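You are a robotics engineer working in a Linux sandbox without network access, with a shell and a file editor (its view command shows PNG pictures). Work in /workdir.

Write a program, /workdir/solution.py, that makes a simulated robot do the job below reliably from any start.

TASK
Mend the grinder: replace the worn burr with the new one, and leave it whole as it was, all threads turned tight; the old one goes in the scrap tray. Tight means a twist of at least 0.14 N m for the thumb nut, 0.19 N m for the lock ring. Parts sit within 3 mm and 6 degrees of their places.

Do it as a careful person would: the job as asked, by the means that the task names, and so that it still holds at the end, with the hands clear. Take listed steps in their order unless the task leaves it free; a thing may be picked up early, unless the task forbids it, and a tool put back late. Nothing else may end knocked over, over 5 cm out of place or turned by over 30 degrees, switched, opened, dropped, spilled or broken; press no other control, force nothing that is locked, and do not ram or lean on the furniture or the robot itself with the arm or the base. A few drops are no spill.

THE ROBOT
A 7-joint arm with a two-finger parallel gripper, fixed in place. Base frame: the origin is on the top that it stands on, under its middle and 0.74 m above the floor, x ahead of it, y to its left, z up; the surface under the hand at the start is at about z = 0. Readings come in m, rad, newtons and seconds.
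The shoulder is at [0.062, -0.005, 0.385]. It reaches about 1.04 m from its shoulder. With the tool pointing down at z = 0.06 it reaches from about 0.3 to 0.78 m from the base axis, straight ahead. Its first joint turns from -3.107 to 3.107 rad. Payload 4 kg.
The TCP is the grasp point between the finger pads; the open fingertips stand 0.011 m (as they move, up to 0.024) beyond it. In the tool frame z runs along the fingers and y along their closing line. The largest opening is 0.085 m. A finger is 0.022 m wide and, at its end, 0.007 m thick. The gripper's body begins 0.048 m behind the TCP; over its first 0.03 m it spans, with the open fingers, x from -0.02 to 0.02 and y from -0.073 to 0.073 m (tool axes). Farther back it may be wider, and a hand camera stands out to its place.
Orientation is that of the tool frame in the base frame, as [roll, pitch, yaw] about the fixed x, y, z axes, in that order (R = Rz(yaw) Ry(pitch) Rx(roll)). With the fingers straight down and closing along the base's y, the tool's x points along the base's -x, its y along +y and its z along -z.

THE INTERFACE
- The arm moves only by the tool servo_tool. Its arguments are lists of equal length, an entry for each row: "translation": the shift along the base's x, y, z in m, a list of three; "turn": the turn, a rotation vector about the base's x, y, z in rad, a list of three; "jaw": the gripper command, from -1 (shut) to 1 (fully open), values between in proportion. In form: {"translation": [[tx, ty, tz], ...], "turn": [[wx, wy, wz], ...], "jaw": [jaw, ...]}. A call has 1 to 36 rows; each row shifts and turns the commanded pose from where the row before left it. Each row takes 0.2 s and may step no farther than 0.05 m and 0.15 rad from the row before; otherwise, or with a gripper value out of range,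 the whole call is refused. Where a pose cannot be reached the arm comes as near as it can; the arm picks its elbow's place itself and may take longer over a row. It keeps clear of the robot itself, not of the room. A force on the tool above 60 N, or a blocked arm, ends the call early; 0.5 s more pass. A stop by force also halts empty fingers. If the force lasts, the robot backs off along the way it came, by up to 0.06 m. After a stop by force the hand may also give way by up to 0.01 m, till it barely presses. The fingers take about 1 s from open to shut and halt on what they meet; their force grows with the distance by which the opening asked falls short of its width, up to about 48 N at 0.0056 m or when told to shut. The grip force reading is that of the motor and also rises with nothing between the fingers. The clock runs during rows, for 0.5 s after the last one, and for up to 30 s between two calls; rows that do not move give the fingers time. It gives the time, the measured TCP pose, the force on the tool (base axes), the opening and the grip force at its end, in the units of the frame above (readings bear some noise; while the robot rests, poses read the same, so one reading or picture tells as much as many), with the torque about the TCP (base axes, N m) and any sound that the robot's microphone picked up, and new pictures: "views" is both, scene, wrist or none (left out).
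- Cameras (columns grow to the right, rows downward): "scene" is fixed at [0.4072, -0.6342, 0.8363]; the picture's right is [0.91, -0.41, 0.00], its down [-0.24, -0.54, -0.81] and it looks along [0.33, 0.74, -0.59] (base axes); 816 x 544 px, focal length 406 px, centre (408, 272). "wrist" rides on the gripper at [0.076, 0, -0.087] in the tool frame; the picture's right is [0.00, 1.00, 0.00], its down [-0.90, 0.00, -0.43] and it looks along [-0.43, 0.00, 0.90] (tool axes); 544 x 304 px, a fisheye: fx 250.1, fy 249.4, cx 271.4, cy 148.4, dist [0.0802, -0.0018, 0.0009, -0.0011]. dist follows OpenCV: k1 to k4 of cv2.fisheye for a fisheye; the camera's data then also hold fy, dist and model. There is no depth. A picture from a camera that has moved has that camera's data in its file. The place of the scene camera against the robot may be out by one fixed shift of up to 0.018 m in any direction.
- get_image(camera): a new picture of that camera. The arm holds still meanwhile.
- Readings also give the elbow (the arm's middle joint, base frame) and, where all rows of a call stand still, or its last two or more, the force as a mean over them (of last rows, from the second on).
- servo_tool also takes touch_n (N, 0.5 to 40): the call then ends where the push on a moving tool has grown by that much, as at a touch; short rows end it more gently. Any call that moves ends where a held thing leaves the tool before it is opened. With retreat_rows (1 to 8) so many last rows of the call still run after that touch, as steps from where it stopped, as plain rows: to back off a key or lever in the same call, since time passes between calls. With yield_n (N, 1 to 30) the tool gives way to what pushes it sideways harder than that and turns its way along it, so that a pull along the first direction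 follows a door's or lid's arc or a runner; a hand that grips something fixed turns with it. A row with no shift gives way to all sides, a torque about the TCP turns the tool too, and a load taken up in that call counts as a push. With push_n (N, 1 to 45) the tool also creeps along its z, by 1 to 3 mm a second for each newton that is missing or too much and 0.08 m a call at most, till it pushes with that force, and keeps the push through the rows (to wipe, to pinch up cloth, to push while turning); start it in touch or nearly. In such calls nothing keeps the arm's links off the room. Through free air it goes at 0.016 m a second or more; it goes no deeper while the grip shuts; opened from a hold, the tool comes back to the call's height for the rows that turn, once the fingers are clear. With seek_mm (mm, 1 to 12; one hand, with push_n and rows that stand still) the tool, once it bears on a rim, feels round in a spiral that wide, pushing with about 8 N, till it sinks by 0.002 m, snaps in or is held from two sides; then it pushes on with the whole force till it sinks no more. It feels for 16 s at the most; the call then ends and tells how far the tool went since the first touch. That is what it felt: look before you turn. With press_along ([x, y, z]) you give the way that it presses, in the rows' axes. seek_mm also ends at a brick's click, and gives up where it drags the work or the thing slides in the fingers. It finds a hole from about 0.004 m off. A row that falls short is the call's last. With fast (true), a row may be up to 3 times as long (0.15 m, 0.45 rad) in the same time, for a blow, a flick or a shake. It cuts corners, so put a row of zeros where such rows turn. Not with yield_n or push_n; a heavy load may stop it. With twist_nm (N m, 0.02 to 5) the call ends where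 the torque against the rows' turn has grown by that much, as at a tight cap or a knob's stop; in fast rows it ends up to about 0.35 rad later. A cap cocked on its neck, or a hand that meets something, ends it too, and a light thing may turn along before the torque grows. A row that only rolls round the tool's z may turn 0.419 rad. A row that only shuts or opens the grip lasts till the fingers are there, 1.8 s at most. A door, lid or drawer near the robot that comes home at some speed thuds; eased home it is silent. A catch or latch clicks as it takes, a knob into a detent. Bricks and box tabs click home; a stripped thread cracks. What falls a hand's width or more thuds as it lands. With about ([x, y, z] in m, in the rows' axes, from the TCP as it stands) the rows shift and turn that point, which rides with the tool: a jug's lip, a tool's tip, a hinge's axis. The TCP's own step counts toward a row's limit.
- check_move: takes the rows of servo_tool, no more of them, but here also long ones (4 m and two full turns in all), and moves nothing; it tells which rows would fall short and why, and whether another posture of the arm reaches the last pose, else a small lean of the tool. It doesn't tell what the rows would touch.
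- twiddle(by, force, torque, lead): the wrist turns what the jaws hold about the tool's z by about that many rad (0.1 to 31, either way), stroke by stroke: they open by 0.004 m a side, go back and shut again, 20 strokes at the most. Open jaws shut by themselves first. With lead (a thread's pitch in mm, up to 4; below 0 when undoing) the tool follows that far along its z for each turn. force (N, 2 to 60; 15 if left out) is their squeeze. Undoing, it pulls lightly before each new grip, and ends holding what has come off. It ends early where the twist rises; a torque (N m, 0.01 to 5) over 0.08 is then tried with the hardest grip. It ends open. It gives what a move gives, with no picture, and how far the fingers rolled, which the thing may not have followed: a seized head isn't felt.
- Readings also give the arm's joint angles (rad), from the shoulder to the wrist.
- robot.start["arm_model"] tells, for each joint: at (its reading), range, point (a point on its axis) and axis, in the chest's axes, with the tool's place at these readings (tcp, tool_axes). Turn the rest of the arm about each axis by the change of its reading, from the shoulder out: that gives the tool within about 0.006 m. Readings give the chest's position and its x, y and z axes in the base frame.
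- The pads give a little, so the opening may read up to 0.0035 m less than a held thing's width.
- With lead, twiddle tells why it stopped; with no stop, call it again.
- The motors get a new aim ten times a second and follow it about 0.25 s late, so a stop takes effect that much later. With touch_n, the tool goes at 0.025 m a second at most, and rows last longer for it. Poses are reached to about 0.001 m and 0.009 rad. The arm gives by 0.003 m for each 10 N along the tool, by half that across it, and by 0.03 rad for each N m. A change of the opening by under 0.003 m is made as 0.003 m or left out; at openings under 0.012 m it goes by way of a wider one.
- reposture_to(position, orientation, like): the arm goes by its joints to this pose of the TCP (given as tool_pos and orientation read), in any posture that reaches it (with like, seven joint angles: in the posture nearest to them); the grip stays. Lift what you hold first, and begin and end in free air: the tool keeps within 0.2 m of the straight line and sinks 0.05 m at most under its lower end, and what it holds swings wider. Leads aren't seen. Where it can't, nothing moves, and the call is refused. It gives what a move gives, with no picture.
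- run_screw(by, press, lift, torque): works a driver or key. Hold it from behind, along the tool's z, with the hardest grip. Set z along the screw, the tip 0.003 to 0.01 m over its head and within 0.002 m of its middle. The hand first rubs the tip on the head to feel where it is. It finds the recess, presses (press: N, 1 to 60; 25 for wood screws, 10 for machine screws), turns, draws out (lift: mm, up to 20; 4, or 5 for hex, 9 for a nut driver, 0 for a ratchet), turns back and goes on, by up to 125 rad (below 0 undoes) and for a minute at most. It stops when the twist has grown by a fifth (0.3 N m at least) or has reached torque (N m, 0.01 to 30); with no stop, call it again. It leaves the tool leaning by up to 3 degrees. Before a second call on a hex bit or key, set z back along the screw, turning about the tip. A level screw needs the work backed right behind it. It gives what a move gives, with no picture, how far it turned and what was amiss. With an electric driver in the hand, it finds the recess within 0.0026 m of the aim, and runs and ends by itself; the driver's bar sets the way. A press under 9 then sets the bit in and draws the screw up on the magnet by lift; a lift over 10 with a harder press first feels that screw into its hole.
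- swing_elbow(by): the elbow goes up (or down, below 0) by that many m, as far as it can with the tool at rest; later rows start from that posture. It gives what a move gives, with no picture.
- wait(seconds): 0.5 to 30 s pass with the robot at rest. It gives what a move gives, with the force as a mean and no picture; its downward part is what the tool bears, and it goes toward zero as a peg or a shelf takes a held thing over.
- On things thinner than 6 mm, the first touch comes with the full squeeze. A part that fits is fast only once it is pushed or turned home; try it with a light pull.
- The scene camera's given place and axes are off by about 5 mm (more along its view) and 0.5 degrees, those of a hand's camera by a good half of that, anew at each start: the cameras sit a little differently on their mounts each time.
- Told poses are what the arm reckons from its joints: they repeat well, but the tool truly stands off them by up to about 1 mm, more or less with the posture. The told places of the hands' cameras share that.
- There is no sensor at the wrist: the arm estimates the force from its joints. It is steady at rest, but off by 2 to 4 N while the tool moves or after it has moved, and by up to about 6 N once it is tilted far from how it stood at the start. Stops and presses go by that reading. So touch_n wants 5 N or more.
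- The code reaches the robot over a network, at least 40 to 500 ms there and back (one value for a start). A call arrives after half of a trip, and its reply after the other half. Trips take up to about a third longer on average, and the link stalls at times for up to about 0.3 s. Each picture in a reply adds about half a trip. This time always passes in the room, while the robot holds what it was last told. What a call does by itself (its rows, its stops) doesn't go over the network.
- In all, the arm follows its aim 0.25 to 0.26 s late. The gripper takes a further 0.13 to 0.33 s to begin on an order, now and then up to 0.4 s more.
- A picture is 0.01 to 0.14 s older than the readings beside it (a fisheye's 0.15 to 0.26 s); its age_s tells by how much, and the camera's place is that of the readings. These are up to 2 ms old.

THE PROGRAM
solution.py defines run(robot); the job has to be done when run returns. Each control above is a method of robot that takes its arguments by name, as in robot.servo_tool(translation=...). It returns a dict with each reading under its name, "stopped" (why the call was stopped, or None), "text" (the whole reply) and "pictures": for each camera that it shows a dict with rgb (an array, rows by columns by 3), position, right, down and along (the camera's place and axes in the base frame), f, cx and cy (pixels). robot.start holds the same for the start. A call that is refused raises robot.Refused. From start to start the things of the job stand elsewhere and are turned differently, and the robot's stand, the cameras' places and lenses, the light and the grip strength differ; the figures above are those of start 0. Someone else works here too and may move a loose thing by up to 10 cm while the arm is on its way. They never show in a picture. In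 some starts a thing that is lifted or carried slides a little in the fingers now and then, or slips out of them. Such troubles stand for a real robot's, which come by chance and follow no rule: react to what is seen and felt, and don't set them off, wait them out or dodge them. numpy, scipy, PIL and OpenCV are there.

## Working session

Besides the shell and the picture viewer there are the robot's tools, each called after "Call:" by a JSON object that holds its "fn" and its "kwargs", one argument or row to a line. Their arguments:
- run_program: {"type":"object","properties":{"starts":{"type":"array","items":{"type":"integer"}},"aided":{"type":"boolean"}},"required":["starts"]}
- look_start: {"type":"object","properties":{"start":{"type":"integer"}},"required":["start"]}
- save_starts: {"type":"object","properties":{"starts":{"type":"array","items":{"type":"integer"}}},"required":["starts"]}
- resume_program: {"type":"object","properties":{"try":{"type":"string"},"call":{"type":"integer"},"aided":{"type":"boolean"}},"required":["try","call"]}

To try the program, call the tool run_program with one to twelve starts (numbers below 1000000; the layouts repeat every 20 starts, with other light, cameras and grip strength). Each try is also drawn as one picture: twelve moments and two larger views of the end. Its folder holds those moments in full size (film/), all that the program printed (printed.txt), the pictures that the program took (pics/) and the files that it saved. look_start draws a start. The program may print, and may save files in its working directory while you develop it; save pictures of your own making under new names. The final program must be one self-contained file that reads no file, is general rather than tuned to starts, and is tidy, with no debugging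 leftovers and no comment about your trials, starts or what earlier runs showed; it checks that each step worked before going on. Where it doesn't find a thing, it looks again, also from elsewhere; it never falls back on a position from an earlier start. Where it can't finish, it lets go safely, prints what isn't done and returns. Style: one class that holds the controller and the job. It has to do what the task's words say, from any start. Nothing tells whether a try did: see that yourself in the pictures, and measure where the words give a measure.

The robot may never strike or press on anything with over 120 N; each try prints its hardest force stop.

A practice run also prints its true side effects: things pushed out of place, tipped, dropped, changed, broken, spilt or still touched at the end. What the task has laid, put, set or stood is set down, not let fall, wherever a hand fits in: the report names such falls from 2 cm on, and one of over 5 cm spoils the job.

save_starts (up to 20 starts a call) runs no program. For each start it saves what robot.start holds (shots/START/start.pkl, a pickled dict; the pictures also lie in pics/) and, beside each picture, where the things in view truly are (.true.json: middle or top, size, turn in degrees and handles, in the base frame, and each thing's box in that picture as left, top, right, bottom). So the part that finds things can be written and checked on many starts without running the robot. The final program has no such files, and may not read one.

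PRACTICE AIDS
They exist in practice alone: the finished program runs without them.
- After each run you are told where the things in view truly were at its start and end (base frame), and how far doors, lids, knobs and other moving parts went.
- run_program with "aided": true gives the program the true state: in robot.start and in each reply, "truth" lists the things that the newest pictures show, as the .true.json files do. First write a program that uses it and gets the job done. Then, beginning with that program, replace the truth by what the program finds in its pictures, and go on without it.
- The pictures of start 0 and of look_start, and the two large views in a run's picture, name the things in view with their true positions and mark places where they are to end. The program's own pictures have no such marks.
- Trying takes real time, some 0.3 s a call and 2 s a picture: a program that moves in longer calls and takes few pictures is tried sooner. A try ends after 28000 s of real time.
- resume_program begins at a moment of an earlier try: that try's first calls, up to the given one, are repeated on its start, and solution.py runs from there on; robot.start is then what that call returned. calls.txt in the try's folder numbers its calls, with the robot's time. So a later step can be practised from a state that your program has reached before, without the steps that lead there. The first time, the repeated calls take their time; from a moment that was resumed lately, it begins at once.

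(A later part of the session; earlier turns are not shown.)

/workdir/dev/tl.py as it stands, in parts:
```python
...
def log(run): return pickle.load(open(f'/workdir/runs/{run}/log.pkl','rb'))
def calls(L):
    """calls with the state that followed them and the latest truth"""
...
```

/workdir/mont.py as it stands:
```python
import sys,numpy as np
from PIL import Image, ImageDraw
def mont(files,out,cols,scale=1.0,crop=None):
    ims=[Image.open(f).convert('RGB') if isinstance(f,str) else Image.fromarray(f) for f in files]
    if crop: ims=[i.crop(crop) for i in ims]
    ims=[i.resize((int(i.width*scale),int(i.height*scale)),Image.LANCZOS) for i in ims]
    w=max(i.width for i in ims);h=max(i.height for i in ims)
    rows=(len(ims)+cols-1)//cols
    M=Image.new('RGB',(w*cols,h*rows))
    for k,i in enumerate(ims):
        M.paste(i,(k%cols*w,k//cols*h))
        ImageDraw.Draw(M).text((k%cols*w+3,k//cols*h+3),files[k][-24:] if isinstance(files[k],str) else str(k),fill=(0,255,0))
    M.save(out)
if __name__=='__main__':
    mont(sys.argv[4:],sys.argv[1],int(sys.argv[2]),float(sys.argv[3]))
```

```bash
cd /workdir && cat dev/p2.py
```

```text
# The controller and the job

class Mender:
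    """Drives the arm through the job. A step that cannot be finished raises RuntimeError."""

    def __init__(self, robot):
        self.robot = robot
        self.mount = None                # the camera's told place and axes in the tool frame
        self.mount_error = np.zeros(6)   # how far the camera truly is from there
        self.bias = np.zeros(3)          # of the position readings against the camera's told place
        self.axis = self.column = self.slots = self.wood = self.tray = None
        self.table = self.room = None    # a grid over the table, and its distance from anything in the way
        self.lying = {}                  # name -> foot of each loose part on the table
        self.fallen = {}                 # name -> tilt to assume for a part that fell, if it looks upright
        self.cluttered = []              # places that are not to be used
        self.held = None
        self.grasp = np.zeros(3)         # foot of the held part in the tool frame
        self.upright = None              # its own vertical in the tool frame
        self.view = None
        self.accept(robot.start)
        self.jaw = self.gap
        self.aim, self.aim_axes = self.position, self.axes

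    # Readings and motion

    def accept(self, reply):
        """Take over a reply's readings. A hand picture gives the steadiest pose."""
        self.reply, self.gap = reply, reply["finger_gap"]
        self.position = np.array(reply["tool_pos"]) + self.bias
        self.axes = Rotation.from_euler("xyz", reply["orientation"]).as_matrix()
        picture = (reply.get("pictures") or {}).get("wrist")
        if picture is not None:
            told = make_view(picture)
            if self.mount is not None:
                self.axes = told["axes"] @ self.mount[1].T
                self.position = told["position"] - self.axes @ self.mount[0]
            told["clear"] = np.pad(told["clear"][2:-24, 14:-14], ((2, 24), (14, 14)))
            fingers = [self.position + corners @ self.axes.T for corners in finger_solids(self.gap)]
            self.view = masked(remounted(told, self.mount_error), fingers)
            self.view.update(told=dict(told, clear=self.view["clear"]), reply=reply)

    @property
    def heading(self):
        return np.arctan2(self.axes[1, 0] + self.axes[0, 1], self.axes[0, 0] - self.axes[1, 1])

    @property
    def roll(self):
        wrist = self.reply["joint angles"][6]
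        return wrist + wrap(self.heading - bearing(self.position) - wrist)

    @property
    def foot(self):
        """The foot of the held part; with an empty hand, the TCP."""
        return self.position + self.axes @ self.grasp if self.held else self.position

    @property
    def cruise(self):
        """The height to travel at: a held part goes just clear of the grinder, so that it cannot fall far."""
        return max(self.held.entry, SHAFT_TOP) + self.held.hold + 0.038 if self.held else TRAVEL_HEIGHT

    def follow(self, poses, look=False, **options):
        """Lead the commanded pose through poses, one a row. Returns why it stopped short, or None."""
        poses = list(poses) + [poses[-1]] * (2 if look else 0)
        while poses:
            batch, poses = poses[:36], poses[36:]
            path = [(self.aim, self.aim_axes)] + batch
            self.accept(self.robot.servo_tool(
                translation=np.diff(np.round([pose[0] for pose in path], 4), axis=0).tolist(),
                turn=[Rotation.from_matrix(b[1] @ a[1].T).as_rotvec().round(7).tolist() for a, b in zip(path, batch)],
                jaw=[float(np.clip(2 * self.jaw / MAX_OPENING - 1, -1, 1))] * len(batch),
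                views="wrist" if look and not poses else "none", **options))
            self.aim, self.aim_axes = batch[-1]
            stop = self.reply["stopped"] or ("out of reach" if "out of reach" in self.reply["text"] else None)
            if stop:
                row = np.argmin([length(position - self.position) for position, _ in path])
                if "on the row's line" in self.reply["text"]:
                    self.aim, self.aim_axes = at(path[row][0], self.position[2]), path[row][1]
                else:
                    self.aim, self.aim_axes = self.position, self.axes
                if self.held and "left the tool" in stop:
                    self.lose(path[max(row - 4, 0)][0])
                if look:
                    self.look()
                return stop
        return None

    def line(self, position, axes=None, step=0.03):
        """Poses along a straight line from the commanded one."""
        shift = position - self.aim
        turn = np.zeros(3) if axes is None else Rotation.from_matrix(axes @ self.aim_axes.T).as_rotvec()
        only_rolls = not shift.any() and length(np.cross(turn, self.aim_axes[:, 2])) < 1e-6
        rows = int(np.ceil(max(length(shift) / step, length(turn) / (0.24 if only_rolls else 0.14), 1)))
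        return [(self.aim + shift * share, Rotation.from_rotvec(turn * share).as_matrix() @ self.aim_axes)
                for share in np.arange(1, rows + 1) / rows]

    def move(self, position, axes=None, step=0.03, **options):
        return self.follow(self.line(position, axes, step), **options)

    def shift(self, by, step=0.03, **options):
        return self.move(self.aim + by, step=step, **options)

    def trim(self, level=False):
        """In free air, put half of what the hand stands off its commanded pose down to that pose."""
        self.aim = (self.aim + self.position) / 2
        if level:
            self.aim_axes = Rotation.from_matrix([self.aim_axes, self.axes]).mean().as_matrix()

    def look(self):
        self.accept(self.robot.servo_tool(translation=[[0, 0, 0]], turn=[[0, 0, 0]], views="wrist",
                                          jaw=[float(np.clip(2 * self.jaw / MAX_OPENING - 1, -1, 1))]))
        return self.view

    def set_jaw(self, opening, look=False):
        self.jaw = opening
        self.follow([(self.aim, self.aim_axes)], look=look)

    def rise(self, height):
        above = at(self.aim, height)
        return self.move(above, tool_axes(above, self.roll)) if self.aim[2] < height - 0.005 else None

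    def sweep(self, position, roll):
        """Poses that lead round the base from the commanded one."""
        ends = [np.array([bearing(p), length(p[:2] - SHOULDER[:2]), p[2], r])
                for p, r in ((self.aim, self.roll), (position, roll))]
        change = ends[1] - ends[0]
        turn = abs(change[0] + change[3]) + 2 * abs(lean_for(position) - lean_for(self.aim))
        rows = np.linspace(*ends, int(max(length(change[:3] * [0.8, 1, 1]) / 0.03, turn / 0.12)) + 2)[1:]
        points = [at(SHOULDER[:2] + radius * unit(angle), height) for angle, radius, height, _ in rows]
        poses = [(point, tool_axes(point, row[3])) for point, row in zip(points, rows)]
        return self.line(*poses[0], step=0.045) + poses[1:]

    def travel(self, position, roll, look=False):
        """Go up, round the base to above position and down to it. False if a held part was lost."""
        laden, height = self.holding(), max(position[2], self.cruise)
        if laden and self.room_at([point[:2] for point, _ in self.sweep(position, roll)]).min() < 0.06:
            height = TRAVEL_HEIGHT
        stop = self.rise(height)
        if not stop:
            self.trim(level=True)
            stop = self.follow(self.sweep(at(position, height), roll), look=look and position[2] == height)
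        if not stop and position[2] < height:
            stop = self.move(position, tool_axes(position, roll), look=look)
        if laden and not self.holding():
            return False
        if stop:
            raise RuntimeError(f"the arm was stopped on its way ({stop})")
        return True

    def reposture(self, position, roll):
        """Go to a pose with the elbow up and the wrist in the middle of its range."""
        axes = tool_axes(position, roll)
        try:
            self.accept(self.robot.reposture_to(
                position=position.tolist(), orientation=Rotation.from_matrix(axes).as_euler("xyz").tolist(),
                like=[float(bearing(position)), 0.5, 0.0, 1.8, 0.0, 0.85, float(roll)]))
            self.aim, self.aim_axes = self.position, self.axes
        except self.robot.Refused:
            self.travel(position, roll)

    def lose(self, place):
        """Note that the held part got away at about that place."""
        self.lying[self.held.name] = at(place, 0)
        self.fallen[self.held.name] = 0.0
        self.held = None

    def holding(self):
        """Whether the part is still between the fingers."""
        if self.held and (abs(self.gap - self.held.width) > 0.0028 or self.gap < self.jaw + 0.0015):
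            self.lose(self.position)
        return self.held is not None

    def lower(self, foot_height, step, force=6):
        """Lower the held part till its foot is at that height; true if it touched before."""
        depth = self.foot[2] - foot_height
        return self.holding() and depth > step and bool(self.shift(-UP * depth, step, touch_n=force))

    def release(self, part):
        """Open the fingers and draw them up clear of the part."""
        self.set_jaw(part.opening)
        self.held = None
        self.shift(UP * 0.03, 0.015, look=True)

    # Getting to know the bench

    def find_grinder(self):
        """Go over red things, then along the whole table, till the lid shows on a red body."""
        scene = make_view(self.robot.start["pictures"]["scene"])
        guesses = red_spots(scene) + red_spots(self.view)
        guesses += [SHOULDER[:2] + 0.55 * unit(angle) for angle in np.linspace(-1.8, 1.8, 7)]
        for guess in guesses:
            for _ in range(2):
                self.reposture(at(guess, SURVEY_HEIGHT), 0.0)
                places, scores = rim_scores(self.look(), at(guess, LID.seat), 0.16, LID.rims)
                for place, _ in peaks(places, scores, 0.35, 0.02, 3):
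                    ring = at(place + 0.038 * unit(np.linspace(0, 2 * np.pi, 60))[None], BODY_TOP)
                    if redness(sample(self.view, ring)[0]).mean() > 0.2:
                        return place
                nearby = [spot for spot in red_spots(self.view) if length(spot - guess) < 0.3]
                if not nearby:
                    break
                guess = nearby[0] + 0.04 * unit(bearing(nearby[0]))
        raise RuntimeError("the grinder was not found")

    def calibrate(self, views, target, search):
        """Find the camera's mounting error and the grinder's axis from views of a fitted part."""
        top = target.seat + target.top
        spread = np.array([0.004, 0.004, 0.007, 0.006, 0.006, 0.006])

        def misses(state, sightings):
            centre = np.r_[state[6:8], top + state[8]]
            pixels = [project(remounted(told, state[:6]), centre) - pixel for told, pixel in sightings]
            return np.r_[np.ravel(pixels) / 0.25, state[:6] / spread, state[8] / 0.0003]

        for half in (search, 0.004, 0.002):
            sightings = []
            for view in views:
                seen = remounted(view["told"], self.mount_error)
                foot, score = locate(seen, at(self.axis, target.seat), half, target)
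                if score > 0.45:
                    sightings.append((view["told"], project(seen, at(foot, top))))
            if len(sightings) < 3:
                raise RuntimeError(f"the {target.name} does not show on the grinder")
            fit = optimize.least_squares(misses, np.r_[self.mount_error, self.axis, 0], args=(sightings,),
                                         x_scale=0.001, loss="soft_l1")
            self.mount_error, self.axis = fit.x[:6], fit.x[6:8]

    def views_round(self, place, heights):
        """Pictures from over a place with the camera on three sides of it, at each of the heights."""
        views = []
        for roll in (0.0, 2.09, -2.09):
            for height in heights:
                position = at(place, height)
                if abs(roll - self.roll) > 3:
                    self.move(position, tool_axes(position, 0.0))
                self.move(position, tool_axes(position, roll), look=True)
                views.append(self.view)
            heights = heights[::-1]
        return views

    def survey(self):
        """Locate the grinder, calibrate the hand camera and map the table."""
        self.axis = self.find_grinder()
        views = self.views_round(self.axis, [SURVEY_HEIGHT, 0.29])
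        told = [view["told"] for view in views]
        positions = np.array([view["reply"]["tool_pos"] for view in views])
        turns = Rotation.from_euler("xyz", [view["reply"]["orientation"] for view in views])
        arms = np.array([camera["position"] for camera in told]) - positions
        place = turns.inv().apply(arms).mean(0)
        self.mount = place, (turns.inv() * Rotation.from_matrix([camera["axes"] for camera in told])).mean().as_matrix()
        self.bias = (arms - turns.apply(place)).mean(0)
        self.calibrate(views, LID, 0.025)

        views = [remounted(camera, self.mount_error) for camera in told]
        self.column, certainty = column_direction(views, self.axis)
        if certainty < 0.3:
            raise RuntimeError("the grinder's body does not show")
        self.slots = self.column + np.pi / 2
        self.wood = wood_tone(views, self.axis)
        self.table = grid(self.axis, 0.52, 0.004)
        middle, yaw, score = locate_tray(views, self.axis, 0.45, self.wood)
        if score > 0.35:
            self.tray = middle, yaw
        bare = np.any([ndimage.uniform_filter(1.0 * (is_wood(colour, self.wood) & seen), 15) > 0.75
                       for colour, seen in (sample(view, at(self.table, 0)) for view in views)], 0)
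        known = (self.from_grinder(self.table) < 0.025) | (self.from_tray(self.table) < 0.015)
        blocked = ndimage.binary_opening(~bare & ~known, iterations=3)
        blocked |= box_distance(self.table, (0.02, 0), 0.0, (0.23, 0.32)) < 0
        self.room = ndimage.distance_transform_edt(np.pad(~blocked[1:-1, 1:-1], 1)) * 0.004
        spots = pale_spots(views, self.table, NEW_BURR.top, self.wood)
        spots *= (self.from_grinder(self.table) > 0.01) & (self.from_tray(self.table) > 0) & (self.room > 0.015)
        guesses = [(pale + max(rim_scores(view, at(place, 0), 0.008, NEW_BURR.rims)[1].max() for view in views), *place)
                   for place, pale in peaks(self.table, spots, -1.0, 0.03, 8)]
        self.lying[NEW_BURR.name] = at(max(guesses)[1:], 0)

    def from_grinder(self, places):
        """Distance from the grinder's base plate and the tabs that it is screwed down by."""
        middle = self.axis + 0.04 * unit(self.column)
        return np.minimum(*(box_distance(places, middle, self.column, size) for size in ((0.19, 0.1), (0.15, 0.15))))

    def from_tray(self, places):
        return box_distance(places, *self.tray, TRAY_SIZE) if self.tray else np.ones(np.shape(places)[:-1])

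    def room_at(self, places):
        cells = (np.asarray(places)[..., ::-1] - self.table[0, 0, ::-1]) / 0.004
        return ndimage.map_coordinates(self.room, np.moveaxis(np.atleast_2d(cells), -1, 0), order=1)

    def solids(self, part):
        """Corners of the grinder, the tray and the loose parts other than this one."""
        boxes = [((0.2, 0.11), 0.025), ((0.16, 0.16), 0.005), ((0.185, 0.095), BODY_TOP + 0.005)]
        solids = [box_corners(self.axis + 0.04 * unit(self.column), self.column, *box) for box in boxes]
        solids += [box_corners(*self.tray, TRAY_SIZE + 0.015, TRAY_RIM)] if self.tray else []
        return solids + [part_corners(other, self.lying.get(other.name, at(self.axis, other.seat)))
                         for other in STACK + [NEW_BURR] if other is not part]

    def shying(self, place, rolls):
        """For each roll, the turn that leans the hand clear of the grinder's body while it grips at a place."""
        away = place[:2] - self.axis
        away = away - np.clip(away @ unit(self.column), 0, 0.095) * unit(self.column)
        ahead, aside = (unit(bearing(place) + rolls + angle) @ away / length(away) for angle in (0, np.pi / 2))
        leans = np.max([(0.052 - length(away) - x * ahead + y * np.abs(aside)) / z for x, y, z in HAND_CORNERS], 0)
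        return np.multiply.outer(np.maximum(leans, 0), np.cross(UP, at(away, 0)) / length(away))

    def best_roll(self, place, wanted=None, insist=1.0):
        """The roll that keeps camera and fingers clear at a place on the table, near a wanted line if any."""
        rolls = np.linspace(-MAX_ROLL, MAX_ROLL, 251)
        ahead, aside = unit(bearing(place) + rolls), unit(bearing(place) + rolls + np.pi / 2)
        others = [foot[:2] for foot in [*self.lying.values(), *self.cluttered] if length(foot[:2] - place[:2]) > 0.02]
        cost = 0.3 * np.abs(rolls) + 20 * np.abs(lean_for(at(place, 0.04)) * np.sin(rolls))
        cost += 30 * length(self.shying(place, rolls))
        if wanted is not None:
            cost += insist * np.abs(wrap(bearing(place) + rolls - wanted, np.pi))
        for x, y, radius in ((0.085, 0, 0.03), (-0.05, 0, 0.025), (0, 0.05, 0.025), (0, -0.05, 0.025)):
            centres = place[:2] + x * ahead + y * aside
            clear = np.minimum(self.room_at(centres), np.maximum(self.from_grinder(centres), 0))
            if y:
                clear = np.min([clear] + [length(centres - other) - 0.01 for other in others], 0)
            cost += 2000 * np.minimum(clear - radius - 0.025, 0) ** 2
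        return rolls[cost.argmin()]

    def grip_axes(self, position, roll):
        """The tool's axes for a grip near the table."""
        turn = self.shying(position, roll)
        return Rotation.from_rotvec(turn / max(length(turn) / 0.55, 1)).as_matrix() @ tool_axes(position, roll)

    def free_place(self):
        """A place on bare table, in easy reach and away from everything else."""
        others = [foot[:2] for foot in self.lying.values()] + self.cluttered
        margins = [self.room - 0.11, self.from_grinder(self.table) - 0.11, self.from_tray(self.table) - 0.07,
                   0.15 - np.abs(length(self.table - SHOULDER[:2]) - 0.48)]
        margin = np.min(margins + [length(self.table - other) - 0.11 for other in others], 0)
        place, merit = peaks(self.table, 30 * np.minimum(margin, 0) - length(self.table - self.axis), -np.inf, 1, 1)[0]
        if merit < -1.7:
            raise RuntimeError("there is no free place on the table")
        return place
```

```bash
cd /workdir && cat dev/p3.py
```

```text
    # Parts on the table

    def lookouts(self, near):
        """Places to look from: near itself, then widening rings round it."""
        rings = [near[:2] + radius * unit(angle) for radius, count in ((0.13, 6), (0.28, 10), (0.42, 14))
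                 for angle in np.linspace(0, 2 * np.pi, count, endpoint=False)]
        places = [near[:2]] + [place for place in rings if self.room_at(place)[0] > 0.02]
        return [place for place in places if 0.2 < length(place - SHOULDER[:2]) < 0.92]

    def perch(self, place, room):
        """The point over a place to look from: low where the hand has that much room, else clear of what is there."""
        if self.room_at(place[:2])[0] < room:
            return at(place, TRAVEL_HEIGHT)
        return at(place, SEARCH_HEIGHT if self.from_grinder(place[:2]) > room / 2 else LID.seat + LID.height)

    def spot(self, part, near, half, least):
        """The foot of the part if the newest picture shows it, that clear at least, within half of near."""
        places, scores = rim_scores(self.view, near, half, part.rims)
        others = [foot for name, foot in self.lying.items() if name != part.name]
        for place, _ in peaks(places, scores, least * part.clarity, 0.01, 6):
            if self.from_grinder(place) > -0.03 and all(length(place - other[:2]) > 0.025 for other in others):
                foot = fit_rims(self.view, at(place, near[2]), part.rims)
                if half < 0.02 or has_face(self.view, foot, part):
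                    return foot
        return None

    def glance(self, part, near):
        """Go over near and return the foot of the part if it stands upright about there, else None."""
        self.jaw = MAX_OPENING
        self.travel(self.perch(near, 0.06), self.best_roll(near), look=True)
        foot = self.spot(part, near, 0.012, 0.7)
        return self.spot(part, near, 0.13, 0.78) if foot is None else foot

    def search(self, part, near, ignored=()):
        """Look round near, from all sides, for a part in any posture. Returns its place, tilt and yaw."""
        others = [foot[:2] for name, foot in self.lying.items() if name != part.name] + list(ignored)
        self.jaw = MAX_OPENING
        for place in self.lookouts(near):
            for half in (0.08, 0.0):
                above = self.perch(place, 0.11)
                self.travel(above, 0.0)
                views = self.views_round(place, [above[2]])
                fits = [posture(views, part, tile) for tile in grid(place, half, 0.04).reshape(-1, 2)]
                fits = [fit for fit in fits if fit[0] > (0.85 if half else 1.0) and self.from_grinder(fit[1]) > -0.03
                        and self.room_at(fit[1])[0] > 0 and all(length(fit[1] - other) > 0.045 for other in others)]
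                if not fits:
                    break
                _, place, tilt, yaw = max(fits, key=lambda fit: fit[0] + (fit[3] is None and fit[0] > 1))
            else:
                self.lying[part.name] = at(place, 0)
                return place, tilt, yaw
        raise RuntimeError(f"the {part.name} was not found on the table")

    def find(self, part):
        """Go over a loose part and return its foot, standing it up first if it has fallen over."""
        missed = []
        for attempt in range(8):
            if attempt or part.name in self.fallen:
                place, tilt, yaw = self.search(part, self.lying[part.name], missed[1:])
                tilt = tilt or self.fallen.get(part.name)
                if tilt:
                    missed += [] if self.stand_up(part, place, tilt, yaw) else [place]
                    continue
            foot = self.glance(part, self.lying[part.name])
            if foot is not None:
                self.lying[part.name] = foot
                return foot
        raise RuntimeError(f"the {part.name} could not be stood upright")

    def clear_lane(self, part):
        """Free a strip of table that points away from the base, for the hand to lean in; returns where to turn."""
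        outward = unit(np.radians(np.arange(-150, 150)))
        lanes = SHOULDER[:2] + outward[:, None] * (TURNING_RADIUS + np.linspace(-0.3, 0.1, 11))[:, None]
        margin = np.min([self.from_grinder(lanes).min(1) - 0.075, self.room_at(lanes[:, 2:]).min(1) - 0.085,
                         self.from_tray(lanes[:, 5:]).min(1) - 0.05], 0)
        in_the_way = [(other, length(lanes[:, 4:] - self.lying[other.name][:2]).min(1) < other.radius + 0.07)
                      for other in STACK + [NEW_BURR] if other is not part and other.name in self.lying]
        best = np.argmax(np.minimum(200 * margin, 5 * margin) - sum(blocks for _, blocks in in_the_way))
        if margin[best] < -0.025:
            raise RuntimeError(f"there is no room to turn the {part.name} over")
        self.cluttered += list(lanes[best, 4:])
        for other, blocks in in_the_way:
            if blocks[best]:
                self.deliver(other, self.park)
        self.cluttered = [place for place in self.cluttered if length(lanes[best] - place).min() > 0]
        return SHOULDER[:2] + TURNING_RADIUS * outward[best]

    def seize(self, part, middle, axes):
        """Come down on a part that is not upright, take it across its middle and lift it. False on a miss."""
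        reach = 0.024 - np.clip(min(part.radius, part.height / 2) - 0.0075, 0, 0.012)
        grip = at(middle, max(middle[2], 0.0085)) - reach * axes[:, 2]
        self.jaw = opening = min(2 * part.radius + 0.03, MAX_OPENING)
        if self.move(grip + UP * 0.07, axes, 0.01) or self.move(grip, step=0.005, touch_n=8):
            return False
        self.set_jaw(part.squeeze)
        if self.gap < max(part.radius * 1.3, self.jaw + 0.0015):
            self.set_jaw(opening)
            return False
        self.held = SimpleNamespace(**dict(vars(part), width=self.gap, opening=opening))
        self.grasp, self.upright = (at(middle, 0) - self.position) @ self.axes, UP @ self.axes
        self.shift(UP * 0.04, 0.008)
        return self.holding()

    def stand_up(self, part, place, tilt, yaw):
        """Take a fallen part to a clear place and right it there by quarter turns. False if it could not be taken."""
        station = self.clear_lane(part)
        roll = self.best_roll(place, yaw)
        self.travel(self.perch(place, 0.06), roll)
        if not self.seize(part, at(place, middle_height(part, tilt)), tool_axes(at(place, 0.06), roll)):
            return False
        leans = TURNING_LEANS[::1 if yaw is None or np.cos(yaw - self.heading) > 0 else -1]
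        self.fallen[part.name] = 0.0
        if self.travel(at(station, 0.12), 0.0, look=True) and self.set_down(self.held, at(station, 0)):
            for angle in [tilt] if tilt < np.pi else [tilt, np.radians(part.tilts[0])]:
                before, after = (tool_axes(station, 0.0, lean) for lean in leans)
                if not self.seize(part, at(station, middle_height(part, angle)), before):
                    break
                arm = (self.foot + UP * middle_height(part, angle) - self.position) @ before
                self.move(self.aim + (before - after) @ arm, after, step=0.001)
                if self.holding():
                    self.shift(-UP * 0.07, 0.002, touch_n=6)
                self.release(self.held or part)
            self.move(at(station, 0.12), step=0.015)
            self.move(at(station, SEARCH_HEIGHT), tool_axes(station, 0.0, 0.0), 0.005)
        return True

    def close_on(self, part, foot):
        """Shut the fingers on a part and measure where it sits in them. False if it is not held."""
        self.set_jaw(part.squeeze, look=True)
        self.held = part
        if not self.holding():
            self.set_jaw(part.opening)
            return False
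        seen, score = locate(self.view, foot, 0.003, part)
        self.grasp = ((seen if score > 0.6 else foot) - self.position) @ self.axes * [1, 0, 1]
        self.upright = UP @ self.axes
        self.lying.pop(part.name, None)
        return True

    def pick(self, part):
        """Find a part on the table and lift it. False if it got away."""
        foot = self.find(part)
        roll = self.best_roll(foot, tab_direction(self.view, foot) if part is RING_BURR else None)
        self.jaw = part.opening
        if length(foot[:2] - self.position[:2]) > 0.015 or abs(roll - self.roll) > 0.2:
            self.travel(at(foot, SEARCH_HEIGHT), roll)
        axes = tool_axes(foot + UP * (part.hold + 0.04), roll)
        reach = UP * (part.hold - 0.02 + 0.011 * length(axes[:2, 2])) - 0.02 * axes[:, 2]
        for above, options in ((0.03, {}), (0.0, {"step": 0.005, "touch_n": 8})):
            stop = self.move(foot + reach + UP * above, axes, look=True, **options)
            if stop:
                self.cluttered.append(foot[:2] + 0.05 * axes[:2, 1])
            foot = None if stop else self.spot(part, foot, 0.008, 0.55)
            if foot is None:
                return False
        if part is RING_BURR and part.name in self.fallen and tabs_on_top(self.view, foot):
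            self.fallen[part.name] = np.pi
            return False
        if not self.close_on(part, foot):
            return False
        self.shift(UP * 0.03, 0.008)
        return self.holding()

    def set_down(self, part, foot):
        """Lower the held part to a place, let go once it bears on it. False if it was lost before."""
        self.follow_slide()
        if self.holding():
            self.shift(foot + UP * 0.025 - self.foot, 0.02)
        touched = any(self.lower(foot[2] - 0.012, 0.002) and self.foot[2] < foot[2] + 0.004 + 0.008 * tries
                      for tries in range(4))
        if not self.holding():
            return False
        if not touched:
            raise RuntimeError(f"the {part.name} could not be set down")
        self.lying[part.name] = at(self.foot, foot[2])
        self.release(part)
        return True

    def park(self, part):
        """Stand the held part on a free place of the table. False if it was lost on the way."""
        for _ in range(5):
            place = self.free_place()
            if not self.travel(at(place, TRAVEL_HEIGHT), self.best_roll(place), look=True):
                return False
            colour, seen = sample(self.view, at(grid(place, 0.04, 0.002), 0))
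            if ndimage.binary_opening(~is_wood(colour, self.wood) & seen, iterations=3).sum() < 40:
                tipped, _ = Rotation.align_vectors([UP], [self.aim_axes @ self.upright])
                self.move(at(self.aim, 0.12), tipped.as_matrix() @ self.aim_axes, look=True)
                return self.set_down(part, at(place, 0))
            self.cluttered.append(place)
        raise RuntimeError(f"no free place was found for the {part.name}")

    def find_tray(self):
        """Go over the tray and measure its place anew. False if the held part was lost on the way."""
        for place in self.lookouts(self.tray[0] if self.tray else self.axis):
            for _ in range(4):
                if not self.travel(at(place, TRAVEL_HEIGHT), self.best_roll(place), look=True):
                    return False
                middle, yaw, score = locate_tray([self.view], place, 0.15, self.wood)
                if score < 0.35:
                    break
                self.tray = middle, yaw
                if length(middle - place) < 0.015:
                    return True
                place = middle
        raise RuntimeError("the scrap tray was not found")

    def scrap(self, part):
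        """Stand the held part in the tray and see that it is there."""
        for _ in range(4):
            if not self.find_tray():
                break
            above = at(self.tray[0], 0.12)
            self.move(above, tool_axes(above, self.roll), look=True)
            middle, _, score = locate_tray([self.view], above, 0.1, self.wood)
            if score > 0.25 and length(middle - above[:2]) < 0.02:
                break
        if not (self.holding() and self.set_down(part, at(self.tray[0], TRAY_FLOOR))):
            near = self.lying[part.name]
            return self.from_tray(near[:2]) < 0.03 and self.from_tray(self.search(part, near)[0]) < -0.01
        self.find_tray()
        if self.from_tray(self.lying[part.name][:2]) < -0.015:
            return True
        colour, _ = sample(self.view, at(grid(self.tray[0], 0.035, 0.002), TRAY_RIM / 2))
        return (tints(colour, self.wood)[0] > 0.15).sum() > 80

    # Work on the grinder

    def work_roll(self, tab=0.0):
        """The roll over the grinder at which a direction tab off the hand's heading lies along the slots."""
        return wrap(self.slots - tab - bearing(self.axis), np.pi)

    def over_grinder(self, roll, look=False):
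        """Travel to over the axis. False if the held part was lost on the way."""
        above = at(self.axis, TRAVEL_HEIGHT)
        return self.travel(above, roll, look=look)

    def ease_down(self, place, heights):
        """Bring the held part's foot, or else the TCP, down over place in steps that each correct its aim."""
        stop = self.move(at(place, heights[0]) - self.foot + self.position, step=0.02)
        for height in heights[1:]:
            if stop:
                break
            if height < heights[1]:
                self.trim()
            goal = at(place, height) - self.foot + self.position
            stop = self.move(goal, step=max(0.001, (self.aim[2] - goal[2]) / 5), look=True, touch_n=8)
            self.follow_slide()
        return not stop

    def surround(self, part, foot, roll):
        """Put the open fingers round a part on the grinder."""
        self.jaw = part.opening
        self.over_grinder(roll)
        return self.ease_down(foot, foot[2] + part.hold + np.array([0.025, 0.003, 0.0]))

    def foot_height(self, part, expected, tolerance, least=0.5):
        """The height of a part on the grinder's axis in the newest picture, or None if it is not about there."""
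        seen, score = locate(self.view, at(self.axis, expected), tolerance, part)
        foot = sighted_over(self.view, seen, part, self.axis)
        return foot[2] if score > least and length(foot[:2] - self.axis) < 0.0025 else None

    def stroke(self, part, height, way, **options):
        """Take a fresh grip on a threaded part and turn it up (way 1) or down (way -1).

        height is where its foot is expected. Returns where it was seen and why the turn stopped.
        """
        self.set_jaw(part.width + 0.011)
        self.trim(level=True)
        grip = at(self.axis, height + part.hold)
        self.move(grip, tool_axes(grip, self.roll))
        self.move(grip, tool_axes(grip, -way * STROKE / 2), look=True)
        seen = self.foot_height(part, height, 0.004)
        self.set_jaw(part.squeeze if way < 0 else 0.0)
        self.held = part
        if not self.holding():
            return None, None
        return seen, self.move(grip, tool_axes(grip, way * STROKE / 2), **options)

    def unscrew(self, part, height):
        """Turn a part up its thread till a light pull lifts it. Returns the height of its foot then."""
        advance, offset = part.pitch * STROKE / (2 * np.pi), None
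        for _ in range(int(2 * (part.rest - part.seat) / advance) + 6):
            seen, _ = self.stroke(part, height, 1)
            if seen is not None:
                offset = seen - height if offset is None else offset
                height = (height + seen - offset) / 2
            height = min(height + advance, part.rest + 0.0005)
            if self.holding() and height > part.rest - 0.0005 and not self.shift(UP * 0.005, 0.001, touch_n=6):
                return self.position[2] - part.hold
        self.set_jaw(part.opening)
        raise RuntimeError(f"the {part.name} did not come off its thread")

    def take_off(self, part, foot):
        """Grip a part on the grinder, undo it if it is on its thread and lift it. False if it got away."""
        threaded = part.pitch and foot[2] < part.rest + 0.002
        if not self.surround(part, foot, -STROKE / 2 if threaded else self.work_roll()):
            return False
        if threaded:
            foot = at(self.axis, self.unscrew(part, foot[2]))
        if part is RING_BURR and foot[2] == part.seat:
            self.slots += np.clip(wrap(tab_direction(self.view, foot) - self.slots, np.pi), -0.15, 0.15)
        if not self.close_on(part, foot):
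            return False
        self.shift(UP * max(part.entry + 0.012 - foot[2], 0.012), 0.004)
        return self.holding()

    def on_grinder(self, part):
        """The foot of a part that shows on its guide from two sides or is felt on its seat, else None."""
        self.jaw = MAX_OPENING
        self.over_grinder(self.roll)
        position, views = at(self.axis, max(part.entry, SHAFT_TOP) + part.hold + 0.03), []
        for roll in (-0.8, 0.8):
            self.move(position, tool_axes(position, roll), look=True)
            views.append(self.view)
        fits = []
        for height in np.arange(part.seat, part.entry + 0.004, 0.001):
            (one, first), (other, second) = (locate(view, at(self.axis, height), 0.008, part) for view in views)
            fits.append((min(first, second) - 50 * length(one - other), *(one + other) / 2))
        if max(fits)[0] > 0.55:
            return np.array(max(fits)[1:])
        seat = at(self.axis, part.seat)
        felt = self.surround(part, seat, self.work_roll()) and self.close_on(part, seat)
        self.release(part)
        return seat if felt else None

    def follow_slide(self):
        """If the newest picture shows that the held part has slid in the fingers, note where it is now."""
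        if not self.holding():
            return
        sightings = [locate(self.view, self.foot - UP * drop, 0.002, self.held) for drop in np.arange(-1, 8) * 0.004]
        seen, score = max(sightings, key=lambda sighting: sighting[1] - 5 * length(sighting[0] - self.foot))
        foot = sighted_over(self.view, seen, self.held, self.foot)
        if score > 0.6 and length(foot - self.foot) > 0.0016:
            self.grasp = (foot - self.position) @ self.axes * [1, 0, 1]

    def insert(self, part):
        """Feel the held part onto its guide and down to its stop. False if it will not go."""
        if part is RING_BURR:
            tries = [(0.0, turn) for turn in (0.0, 0.04, -0.04, 0.0, 0.08, -0.08)]
        else:
            tries = [(radius * unit(angle), 0.0) for radius, count in ((0.0, 2), (0.0007, 4), (0.0014, 6))
                     for angle in self.heading + np.linspace(0, 2 * np.pi, count, endpoint=False)]
        heights, axes = part.entry + np.array([0.025, 0.009, 0.007, 0.005, 0.003, 0.0015]), self.aim_axes
        for aside, turn in tries:
            self.move(self.aim + UP * (heights[0] - self.foot[2]), rolled(axes, turn), step=0.015, look=True)
            self.follow_slide()
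            if not self.holding():
                return False
            self.ease_down(self.axis + aside, heights)
            if not (self.lower(part.entry - 0.004, 0.001) or self.lower(part.rest + 0.004, 0.002)):
                self.lower(part.rest - 0.006, 0.001)
            if part.rest + 0.0012 < self.foot[2] < part.entry - 0.003:
                self.lower(part.rest - 0.004, 0.0015, force=10)
            self.look()
            if not self.holding():
                return False
            seen = self.foot_height(part, self.foot[2], 0.005, least=0.6) or self.foot[2]
            if min(seen, self.foot[2]) < part.rest + 0.0012 and seen < part.rest + 0.003:
                return True
            seen, score = locate(self.view, at(self.foot, part.entry), 0.004, part)
            if score > 0.6 and part.entry == SHAFT_TOP and self.foot[2] > SHAFT_TOP - 0.004:
                self.grasp = (seen - self.position) @ self.axes * [1, 0, 1]
            self.shift(UP * (heights[1] - self.foot[2]), 0.003)
        return False

    def tighten(self, part):
        """Nudge a part round till the twist that goes as the fingers open is time and again well over its torque."""
        proofs = 0
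        self.set_jaw(part.width + 0.011)
        for nudges in range(30):
            self.set_jaw(part.squeeze)
            self.move(self.aim, rolled(self.aim_axes, -0.05))
            twist = self.reply["moment"][2]
            self.set_jaw(part.width + 0.011)
            proofs += twist - self.reply["moment"][2] > 1.4 * part.torque
            if proofs == 3 or nudges >= 7 * (proofs + 1):
                break
        return proofs == 3

    def screw_down(self, part):
        """Turn the held part, which rests on its thread, till it is down on its seat and tight."""
        advance = part.pitch * STROKE / (2 * np.pi)
        middle = self.aim + self.aim_axes @ self.grasp
        turns = [rolled(self.aim_axes, -STROKE * share) for share in np.arange(1, 25) / 24]
        self.follow([(middle - UP * advance * (1 + k / 24) - turn @ self.grasp, turn) for k, turn in enumerate(turns)])
        height = part.rest - advance
        for _ in range(int((part.rest - part.seat) / advance) + 10):
            seen, stop = self.stroke(part, height, -1, twist_nm=1.7 * part.torque)
            if not self.holding():
                return False
            height = (height + (seen or height)) / 2 - advance * (0.5 - self.roll / STROKE)
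            if height < part.seat + (0.002 if stop else -0.0005) and self.tighten(part):
                return True
            height = max(height, part.seat - 0.0005)
        return False

    def fit(self, part):
        """Put the held part into its place and see that it sits there."""
        if length(self.upright[:2]) > 0.02:
            return False
        tab = tab_direction(self.look(), self.foot) - self.heading if part is RING_BURR else 0.0
        if not self.over_grinder(STROKE / 2 if part.pitch else self.work_roll(tab), look=True):
            return False
        self.follow_slide()
        if not self.insert(part):
            return False
        if part is NUT and part.name in self.fallen and self.foot[2] < part.rest - 0.003:
            self.fallen[part.name] = np.pi  # only a nut that is on its head slides over the thread
            self.shift(UP * 0.025, 0.003)
            return False
        tight = not part.pitch or self.screw_down(part)
        self.release(part)
        height = self.foot_height(part, part.seat, 0.002, least=0.35)
        if tight and (height is None or height > part.seat + 0.0025):
            foot = self.on_grinder(part)
            return foot is not None and foot[2] < part.seat + 0.0025
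        return tight

    # The job

    def retrieve(self, part):
        """Get a part into the hand from wherever it stands or has fallen."""
        near = self.lying.setdefault(part.name, at(self.position, 0))
        foot = self.on_grinder(part) if length(near[:2] - self.axis) < 0.06 else None
        return self.pick(part) if foot is None else self.take_off(part, foot)

    def deliver(self, part, put):
        """Have put() place the part; after a miss, take a fresh grip on it and try again."""
        for _ in range(6):
            if not (self.holding() or self.retrieve(part)):
                continue
            if put(part):
                return
            if self.holding():
                self.park(part)
        raise RuntimeError(f"the {part.name} could not be put in its place")

    def remove(self, part):
        if part is NUT:
            self.jaw = MAX_OPENING
            self.over_grinder(0.0)
            self.calibrate(self.views_round(self.axis, [0.25, 0.205]), NUT, 0.004)
        if not self.take_off(part, at(self.axis, part.seat)):
            self.lying[part.name] = at(self.axis, 0)
        self.deliver(part, self.scrap if part is WORN_BURR else self.park)

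    def withdraw(self):
        """Stand down whatever is still held, and take the hand up and clear."""
        try:
            if self.holding():
                self.park(self.held)
        finally:
            self.rise()

    def mend(self):
        steps = [("survey the bench", self.survey), ("find the new burr", lambda: self.find(NEW_BURR))]
        steps += [(f"take off the {p.name}", lambda p=p: self.remove(p)) for p in STACK + [WORN_BURR]]
        steps += [(f"fit the {p.name}", lambda p=p: self.deliver(p, self.fit)) for p in [NEW_BURR] + STACK[::-1]]
        try:
            while steps:
                steps[0][1]()
                steps.pop(0)
            print("The grinder is whole with its new burr, and the worn one is in the scrap tray.")
        except (RuntimeError, self.robot.Refused) as trouble:
            print(f"Stopped: {trouble}. Not done: {', '.join(name for name, _ in steps)}.")
        try:
            self.withdraw()
        except (RuntimeError, self.robot.Refused) as trouble:
            print(f"The hand could not be cleared: {trouble}.")


def run(robot):
    Mender(robot).mend()
```

```bash
cd /workdir && cat t9.py && cat dev/tumble0.py && cat dev/spy.py && cat rec.py && cat build.sh && cat mk.py && nproc
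```

```text
from dev.tl import *
import solution as S
from multiprocessing import Pool
cv2.setNumThreads(1)
P={p.name:p for p in S.STACK+[S.NEW_BURR,S.WORN_BURR]}
def one(run):
    C=calls(log(run)); sv=next(x for e in C for x in e['rets'] if x['name']=='survey'); out=[]; seen_at=set()
    E=[e for e in C if 'pic' in e and e['stack'][-2:]==['search','views_round']]
    for k in range(0,len(E)-2,3):
        e=E[k]; r=next((r for f in C[e['n']:] for r in f['rets'] if r['name']=='search'),None) or next(r for f in C[e['n']::-1] for r in f['rets'] if r['name']=='stand_up')
        p=P[r['args'][0]]; m=S.Mender.__new__(S.Mender); vars(m).update(e['st']); m.lying=e['rets'][0]['lying']; m.room=sv['room']; m.table=grid(sv['state']['axis'],.52,.004)
        pos=np.array(e['tool_pos']); key=(p.name,*(pos[:2]/.05).round())
        if key in seen_at or length(pos[:2]-SHOULDER[:2])>.75: continue
        seen_at.add(key)
        vs=[masked(view(f),m.solids(p)) for f in E[k:k+3]]; t=E[k+2]['T'][TN.get(p.name,p.name)]; c=np.array(t['centre'][:2]); F=[]
        for tile in grid(pos,.08,.04).reshape(-1,2):
            clear=[v for v in vs if sample(v,at(grid(tile,.02,.01),p.radius))[1].mean()>.5]
            if len(clear)>1: F.append((*posture(clear,p,tile),len(clear)))
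        F=[f for f in F if m.room_at(f[1])[0]>0]
        for kind,G in (('TRUE',[f for f in F if length(f[1]-c)<.008]),('false',[f for f in F if length(f[1]-c)>.05])):
            if G:
                b=max(G,key=lambda f:f[0])
                if kind=='TRUE' or b[0]>.9: out.append(f"{run[4:]} {e['n']} {p.name:10s} z{pos[2]:.2f} {kind} {b[0]:.2f} {b[1]} {np.degrees(b[2]):.0f}/{t['tilt']} nv{b[4]} g{m.from_grinder(b[1]):.2f} t{m.from_tray(b[1]):.2f} r{m.room_at(b[1])[0]:.2f}")
    return out
O=sum(Pool(2).map(one,sys.argv[1:],1),[])
print('\n'.join(sorted(O,key=lambda s:'TRUE' in s)))
np.set_printoptions(precision=3, suppress=True, linewidth=200)
TN={'lid':'hopper lid','hopper':'bean hopper','feeder':'bean feeder'}
def truth(part):
    t=next((t for e in LOG[::-1] for t in e.get('truth') or [] if t['name']==TN.get(part.name,part.name)),None)
    return t and (t['centre'],t['tilt'])
DONE=set()
def _tumble(name):
    f=getattr(Mender,name)
    def w(m,part):
        if part.name in DONE: return f(m,part)
        DONE.add(part.name); rng=np.random.default_rng(int(abs(m.axis[0]*1e6))+len(DONE))
        pts=SHOULDER[:2]+unit(np.radians(np.arange(-150,150)))[:,None]*np.array([.56,.45,.35,.25])[:,None]
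        mg=np.min([m.from_grinder(pts).min(1),m.room_at(pts[:,0])-.06,m.room_at(pts[:,2]),m.from_tray(pts[:,0])]+[length(pts[:,0]-o[:2]) for o in m.lying.values()],0)
        place=pts[mg.argmax(),0]
        if not m.travel(at(place,.17),0.): return False
        m.move(at(place,.15),tool_axes(place,0,rng.uniform(1.1,1.6)),.001); m.jaw=.085
        if m.held: m.lose(place)
        m.set_jaw(.085); m.move(at(place,.2),tool_axes(place,0,0),.003,look=True); print(m.robot.n,part.name,truth(part)[1],end='; ')
        return False
    setattr(Mender,name,w)
for _n in ('park','scrap','fit'): _tumble(_n)


# ---- development logging ----
import copy, pickle, traceback, inspect, time
LOG = []
class Spy:
    def __init__(s, r):
        s.r = r; s.Refused = r.Refused; s.start = r.start; s.n = 0; s.rec('start', {}, r.start)
    def rec(s, name, k, o):
        e = {a: b for a, b in o.items() if a != 'pictures'}
        P = (o.get('pictures') or {}).get('wrist')
        if P is not None: e['pic'] = dict(P, rgb=cv2.imencode('.png', P['rgb'])[1].tobytes())
        st = [f.function for f in inspect.stack(0)[2:14] if f.function not in ('<lambda>', 'w', 'mend', 'run', '<module>', 'follow', 'move', '<genexpr>')]
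        LOG.append(dict(e, kind='call', n=s.n, name=name, args=k, stack=st[::-1])); s.n += 1
    def __getattr__(s, name):
        def f(**k):
            o = getattr(s.r, name)(**k); s.rec(name, k, o); return o
        return f
def _wrap(name):
    f = getattr(Mender, name)
    def w(self, *a, **k):
        r = f(self, *a, **k)
        LOG.append(dict(kind='ret', name=name, args=[getattr(x, 'name', x if isinstance(x, (float, np.ndarray)) else None) for x in a], ret=(r.x, r.fun) if hasattr(r, 'fun') else r,
                        state={q: copy.copy(getattr(self, q, None)) for q in 'mount mount_error bias axis column slots wood tray grasp upright cluttered fallen position axes aim'.split()}, lying=dict(self.lying), held=self.held and self.held.name))
        if name == 'survey': LOG[-1]['room'] = self.room
        return r
    setattr(Mender, name, w)
for _n in 'follow look find_grinder calibrate survey spot search glance find clear_lane seize stand_up close_on pick set_down park find_tray scrap foot_height take_off on_grinder follow_slide tighten insert screw_down fit retrieve'.split():
    if hasattr(Mender, _n): _wrap(_n)
def run(robot):
    try: Mender(Spy(robot)).mend()
    except Exception: print(traceback.format_exc()[-900:])
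    pickle.dump(LOG, open('log.pkl', 'wb'))
"""rec.py RUN [a b]: the recovery steps"""
from dev.tl import *
np.set_printoptions(precision=0)
C=calls(log(sys.argv[1])); a,b=(map(int,sys.argv[2:4]) if len(sys.argv)>2 else (15,9999))
for e in C[a:b]:
    if e['stopped'] and 'as much as was asked' not in e['stopped'] and 'twist' not in e['stopped'] or 'out of reach' in e['text']: print(e['n'],'!!',(e['stopped'] or 'reach')[8:60],'>'.join(e['stack'][-3:]),np.array(e['tool_pos'])*1000)
    for r in e['rets']:
        if r['name'] in ('search','seize','stand_up','clear_lane') or r['name'] in('pick','fit','glance') and (r['ret'] is None or r['ret'] is False):
            nm=r['args'][0]; t=e['T'].get(TN.get(nm,nm)); x=r['ret']
            if r['name']=='search': x=(x[0]*1000).round().tolist(),round(np.degrees(x[1])),x[2] and round(np.degrees(x[2]))
            if r['name']=='clear_lane': x=x*1000
            print(e['n'],r['name'],nm,x,'| true',t and np.array(t['centre'])*1000,t and t['tilt'],e['finger_gap'] if r['name']=='seize' else '')
#!/bin/bash
# build.sh [spy]
cd /workdir; cat dev/p1.py dev/p2.py dev/p3.py > solution.py; [ -n "$1" ] && cat dev/$1.py >> solution.py; python3 -c "import solution" && wc -l solution.py
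"""mk.py RUN CALL test.py : build a solution.py that restores the Mender's state at that call and runs test(m)"""
import subprocess,base64,zlib,importlib
from dev.tl import *
run,n,test=sys.argv[1],int(sys.argv[2]),sys.argv[3]
subprocess.run(['./build.sh','spy']); import solution as S
C=calls(log(run)); r=[r for e in C[:n+1] for r in e['rets']][-1]; st=dict(r['state'],lying=r['lying'])
sv=next((x for e in C for x in e['rets'] if x['name']=='survey'))
if 'room' not in sv:
    def reply(e): return dict(e,pictures={'wrist':dict(e['pic'],rgb=cv2.imdecode(np.frombuffer(e['pic']['rgb'],np.uint8),1))} if 'pic' in e else {})
    class R: start=reply(C[0])
    m=S.Mender(R); m.find_grinder=lambda: sv['state']['axis']
    def vr(h):
        out=[]
        for e in C[:14]:
            if 'views_round' in e['stack'] and 'pic' in e: m.accept(reply(e)); out.append(m.view)
        return out
    m.views_round=vr; m.survey(); sv['room']=m.room
for k in ('position','axes','aim'): st.pop(k)
st['room']=np.float16(sv['room']); st['centre']=sv['state']['axis']; st['heldname']=r['held']
blob=base64.b64encode(zlib.compress(pickle.dumps(st)))
open('solution.py','a').write(f'''
import base64, zlib
np.set_printoptions(precision=3, suppress=True, linewidth=200)
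PARTS={{p.name:p for p in (LID,HOPPER,LOCK_RING,RING_BURR,NUT,FEEDER,WORN_BURR,NEW_BURR)}}
def truth(m,part):
    nm={TN!r}.get(part.name,part.name)
    t=next((t for e in LOG[::-1] for t in e.get('truth') or [] if t['name']==nm),None)
    return t and (t['centre'],t['tilt'],t['yaw'])
{open(test).read()}
def run(robot):
    m=Mender(Spy(robot)); vars(m).update(pickle.loads(zlib.decompress(base64.b64decode({blob!r}))))
    m.room=m.room.astype(float); m.table=grid(m.centre,.52,.004); m.held=PARTS.get(m.heldname)
    if m.held: m.jaw=m.held.squeeze
    m.look(); m.aim,m.aim_axes=m.position,m.axes
    LOG.append(dict(LOG[-1],name='survey',room=m.room,state=dict(LOG[-1]['state'],axis=m.centre))); m.look()
    try: test(m)
    except Exception: print(traceback.format_exc()[-700:])
    pickle.dump(LOG, open('log.pkl', 'wb'))
    raise RuntimeError('test only')
''')
2
```

```bash
cd /workdir && cat dev/tl.py | head -40 && ls runs | grep -E '^02[04]' | tr '\n' ' ' && cat > t10.py <<'E'
from dev.tl import *
for run in sys.argv[1:]:
    C=calls(log(run)); Q=np.array([e['joint angles'] for e in C[3:]])
    print(run,'q3',Q[:,2].min(),Q[:,2].max(),'q5',Q[:,4].min(),Q[:,4].max(),'q6',Q[:,5].min(),Q[:,5].max(),'elbow z',min(e['elbow'][2] for e in C[3:]))
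E
python3 t10.py $(ls runs | grep -E '^02[04]_start[0-9]+$')
```

```text
import pickle,glob,sys
sys.path.insert(0,'/workdir/dev'); sys.path.insert(0,'/workdir')
from p1 import *
from mont import mont
np.set_printoptions(precision=2,suppress=True,linewidth=220)
def load(f,gap=.085):
    P=pickle.load(open(f,'rb')); v=make_view(P); R=Rotation.from_euler('xyz',P['orientation']).as_matrix()
    v=masked(v,[P['tool_pos']+c@R.T for c in finger_solids(gap)])
    v['T']={t['name']:dict(t,centre=t.get('centre',t.get('top'))) for t in P.get('truth') or []}; v['tcp']=np.array(P['tool_pos']); v['tool']=R
    return v
def u8(a): return np.uint8(np.clip(a,0,255))
def log(run): return pickle.load(open(f'/workdir/runs/{run}/log.pkl','rb'))
def calls(L):
    """calls with the state that followed them and the latest truth"""
    out=[]; T={}; st=None
    for i,e in enumerate(L):
        if e['kind']=='call':
            now={t['name']:dict(t,centre=t.get('centre',t.get('top'))) for t in e.get('truth') or []}
            T=dict(T,**now); e['T']=T; e['now']=now; e['st']=st; e['rets']=[]; out.append(e)
        else:
            st=e['state']; out[-1]['rets'].append(e)
    return out
def view(e,err=None):
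    P=dict(e['pic'],rgb=cv2.imdecode(np.frombuffer(e['pic']['rgb'],np.uint8),1)); v=make_view(P); st=e['st'] or {}
    R=Rotation.from_euler('xyz',e['orientation']).as_matrix(); p=np.array(e['tool_pos'])
    if st.get('mount') is not None: R=v['axes']@st['mount'][1].T; p=v['position']-R@st['mount'][0]
    v['clear']=np.pad(v['clear'][2:-24,14:-14],((2,24),(14,14)))
    w=masked(remounted(v,st.get('mount_error',np.zeros(6)) if err is None else err),[p+c@R.T for c in finger_solids(e['finger_gap'])])
    return dict(w,tcp=p,tool=R,rgb=P['rgb'],told=dict(v,clear=w['clear']))
TN={'lid':'hopper lid','hopper':'bean hopper','feeder':'bean feeder'}
020_start23 020_start34 020_start36 020_start37 020_start38 020_start40 020_start42 020_start47 020_start48 020_start50 020_start53 020_start59 024_start61 024_start64 024_start65 024_start68 024_start71 024_start74 020_start23 q3 -1.096 1.054 q5 -0.714 0.421 q6 0.049 1.419 elbow z 0.5699
020_start34 q3 -0.909 1.342 q5 -0.688 0.428 q6 0.159 1.524 elbow z 0.4719
020_start36 q3 -0.576 0.944 q5 -0.646 0.333 q6 -0.075 1.569 elbow z 0.4839
020_start37 q3 -0.653 1.196 q5 -1.004 0.339 q6 -0.187 1.538 elbow z 0.4822
020_start38 q3 -0.686 0.717 q5 -0.546 0.532 q6 0.045 1.504 elbow z 0.5369
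020_start40 q3 -1.166 1.424 q5 -0.833 0.445 q6 0.042 1.578 elbow z 0.5331
020_start42 q3 -0.62 1.103 q5 -0.604 0.319 q6 0.056 1.538 elbow z 0.4879
020_start47 q3 -0.532 0.853 q5 -0.489 0.319 q6 0.571 1.55 elbow z 0.7151
020_start48 q3 -0.677 1.204 q5 -0.759 0.34 q6 0.073 1.518 elbow z 0.48
020_start50 q3 -0.661 0.789 q5 -0.483 0.459 q6 0.099 1.588 elbow z 0.4769
020_start53 q3 -1.012 1.447 q5 -0.565 0.536 q6 -0.087 1.433 elbow z 0.564
020_start59 q3 -0.578 0.661 q5 -0.524 0.49 q6 -0.337 1.744 elbow z 0.4759
024_start61 q3 -0.96 2.789 q5 -1.222 1.545 q6 -2.053 1.972 elbow z 0.4031
024_start64 q3 -0.653 1.321 q5 -1.044 0.634 q6 -1.908 1.672 elbow z 0.4012
024_start65 q3 -1.112 2.716 q5 -1.3 0.572 q6 -2.005 1.705 elbow z 0.3839
024_start68 q3 -0.693 1.436 q5 -1.035 0.571 q6 -1.984 1.66 elbow z 0.381
024_start71 q3 -1.127 1.422 q5 -1.021 0.703 q6 -1.806 1.677 elbow z 0.4199
024_start74 q3 -2.112 1.538 q5 -2.456 0.545 q6 -2.054 1.562 elbow z 0.2469
```

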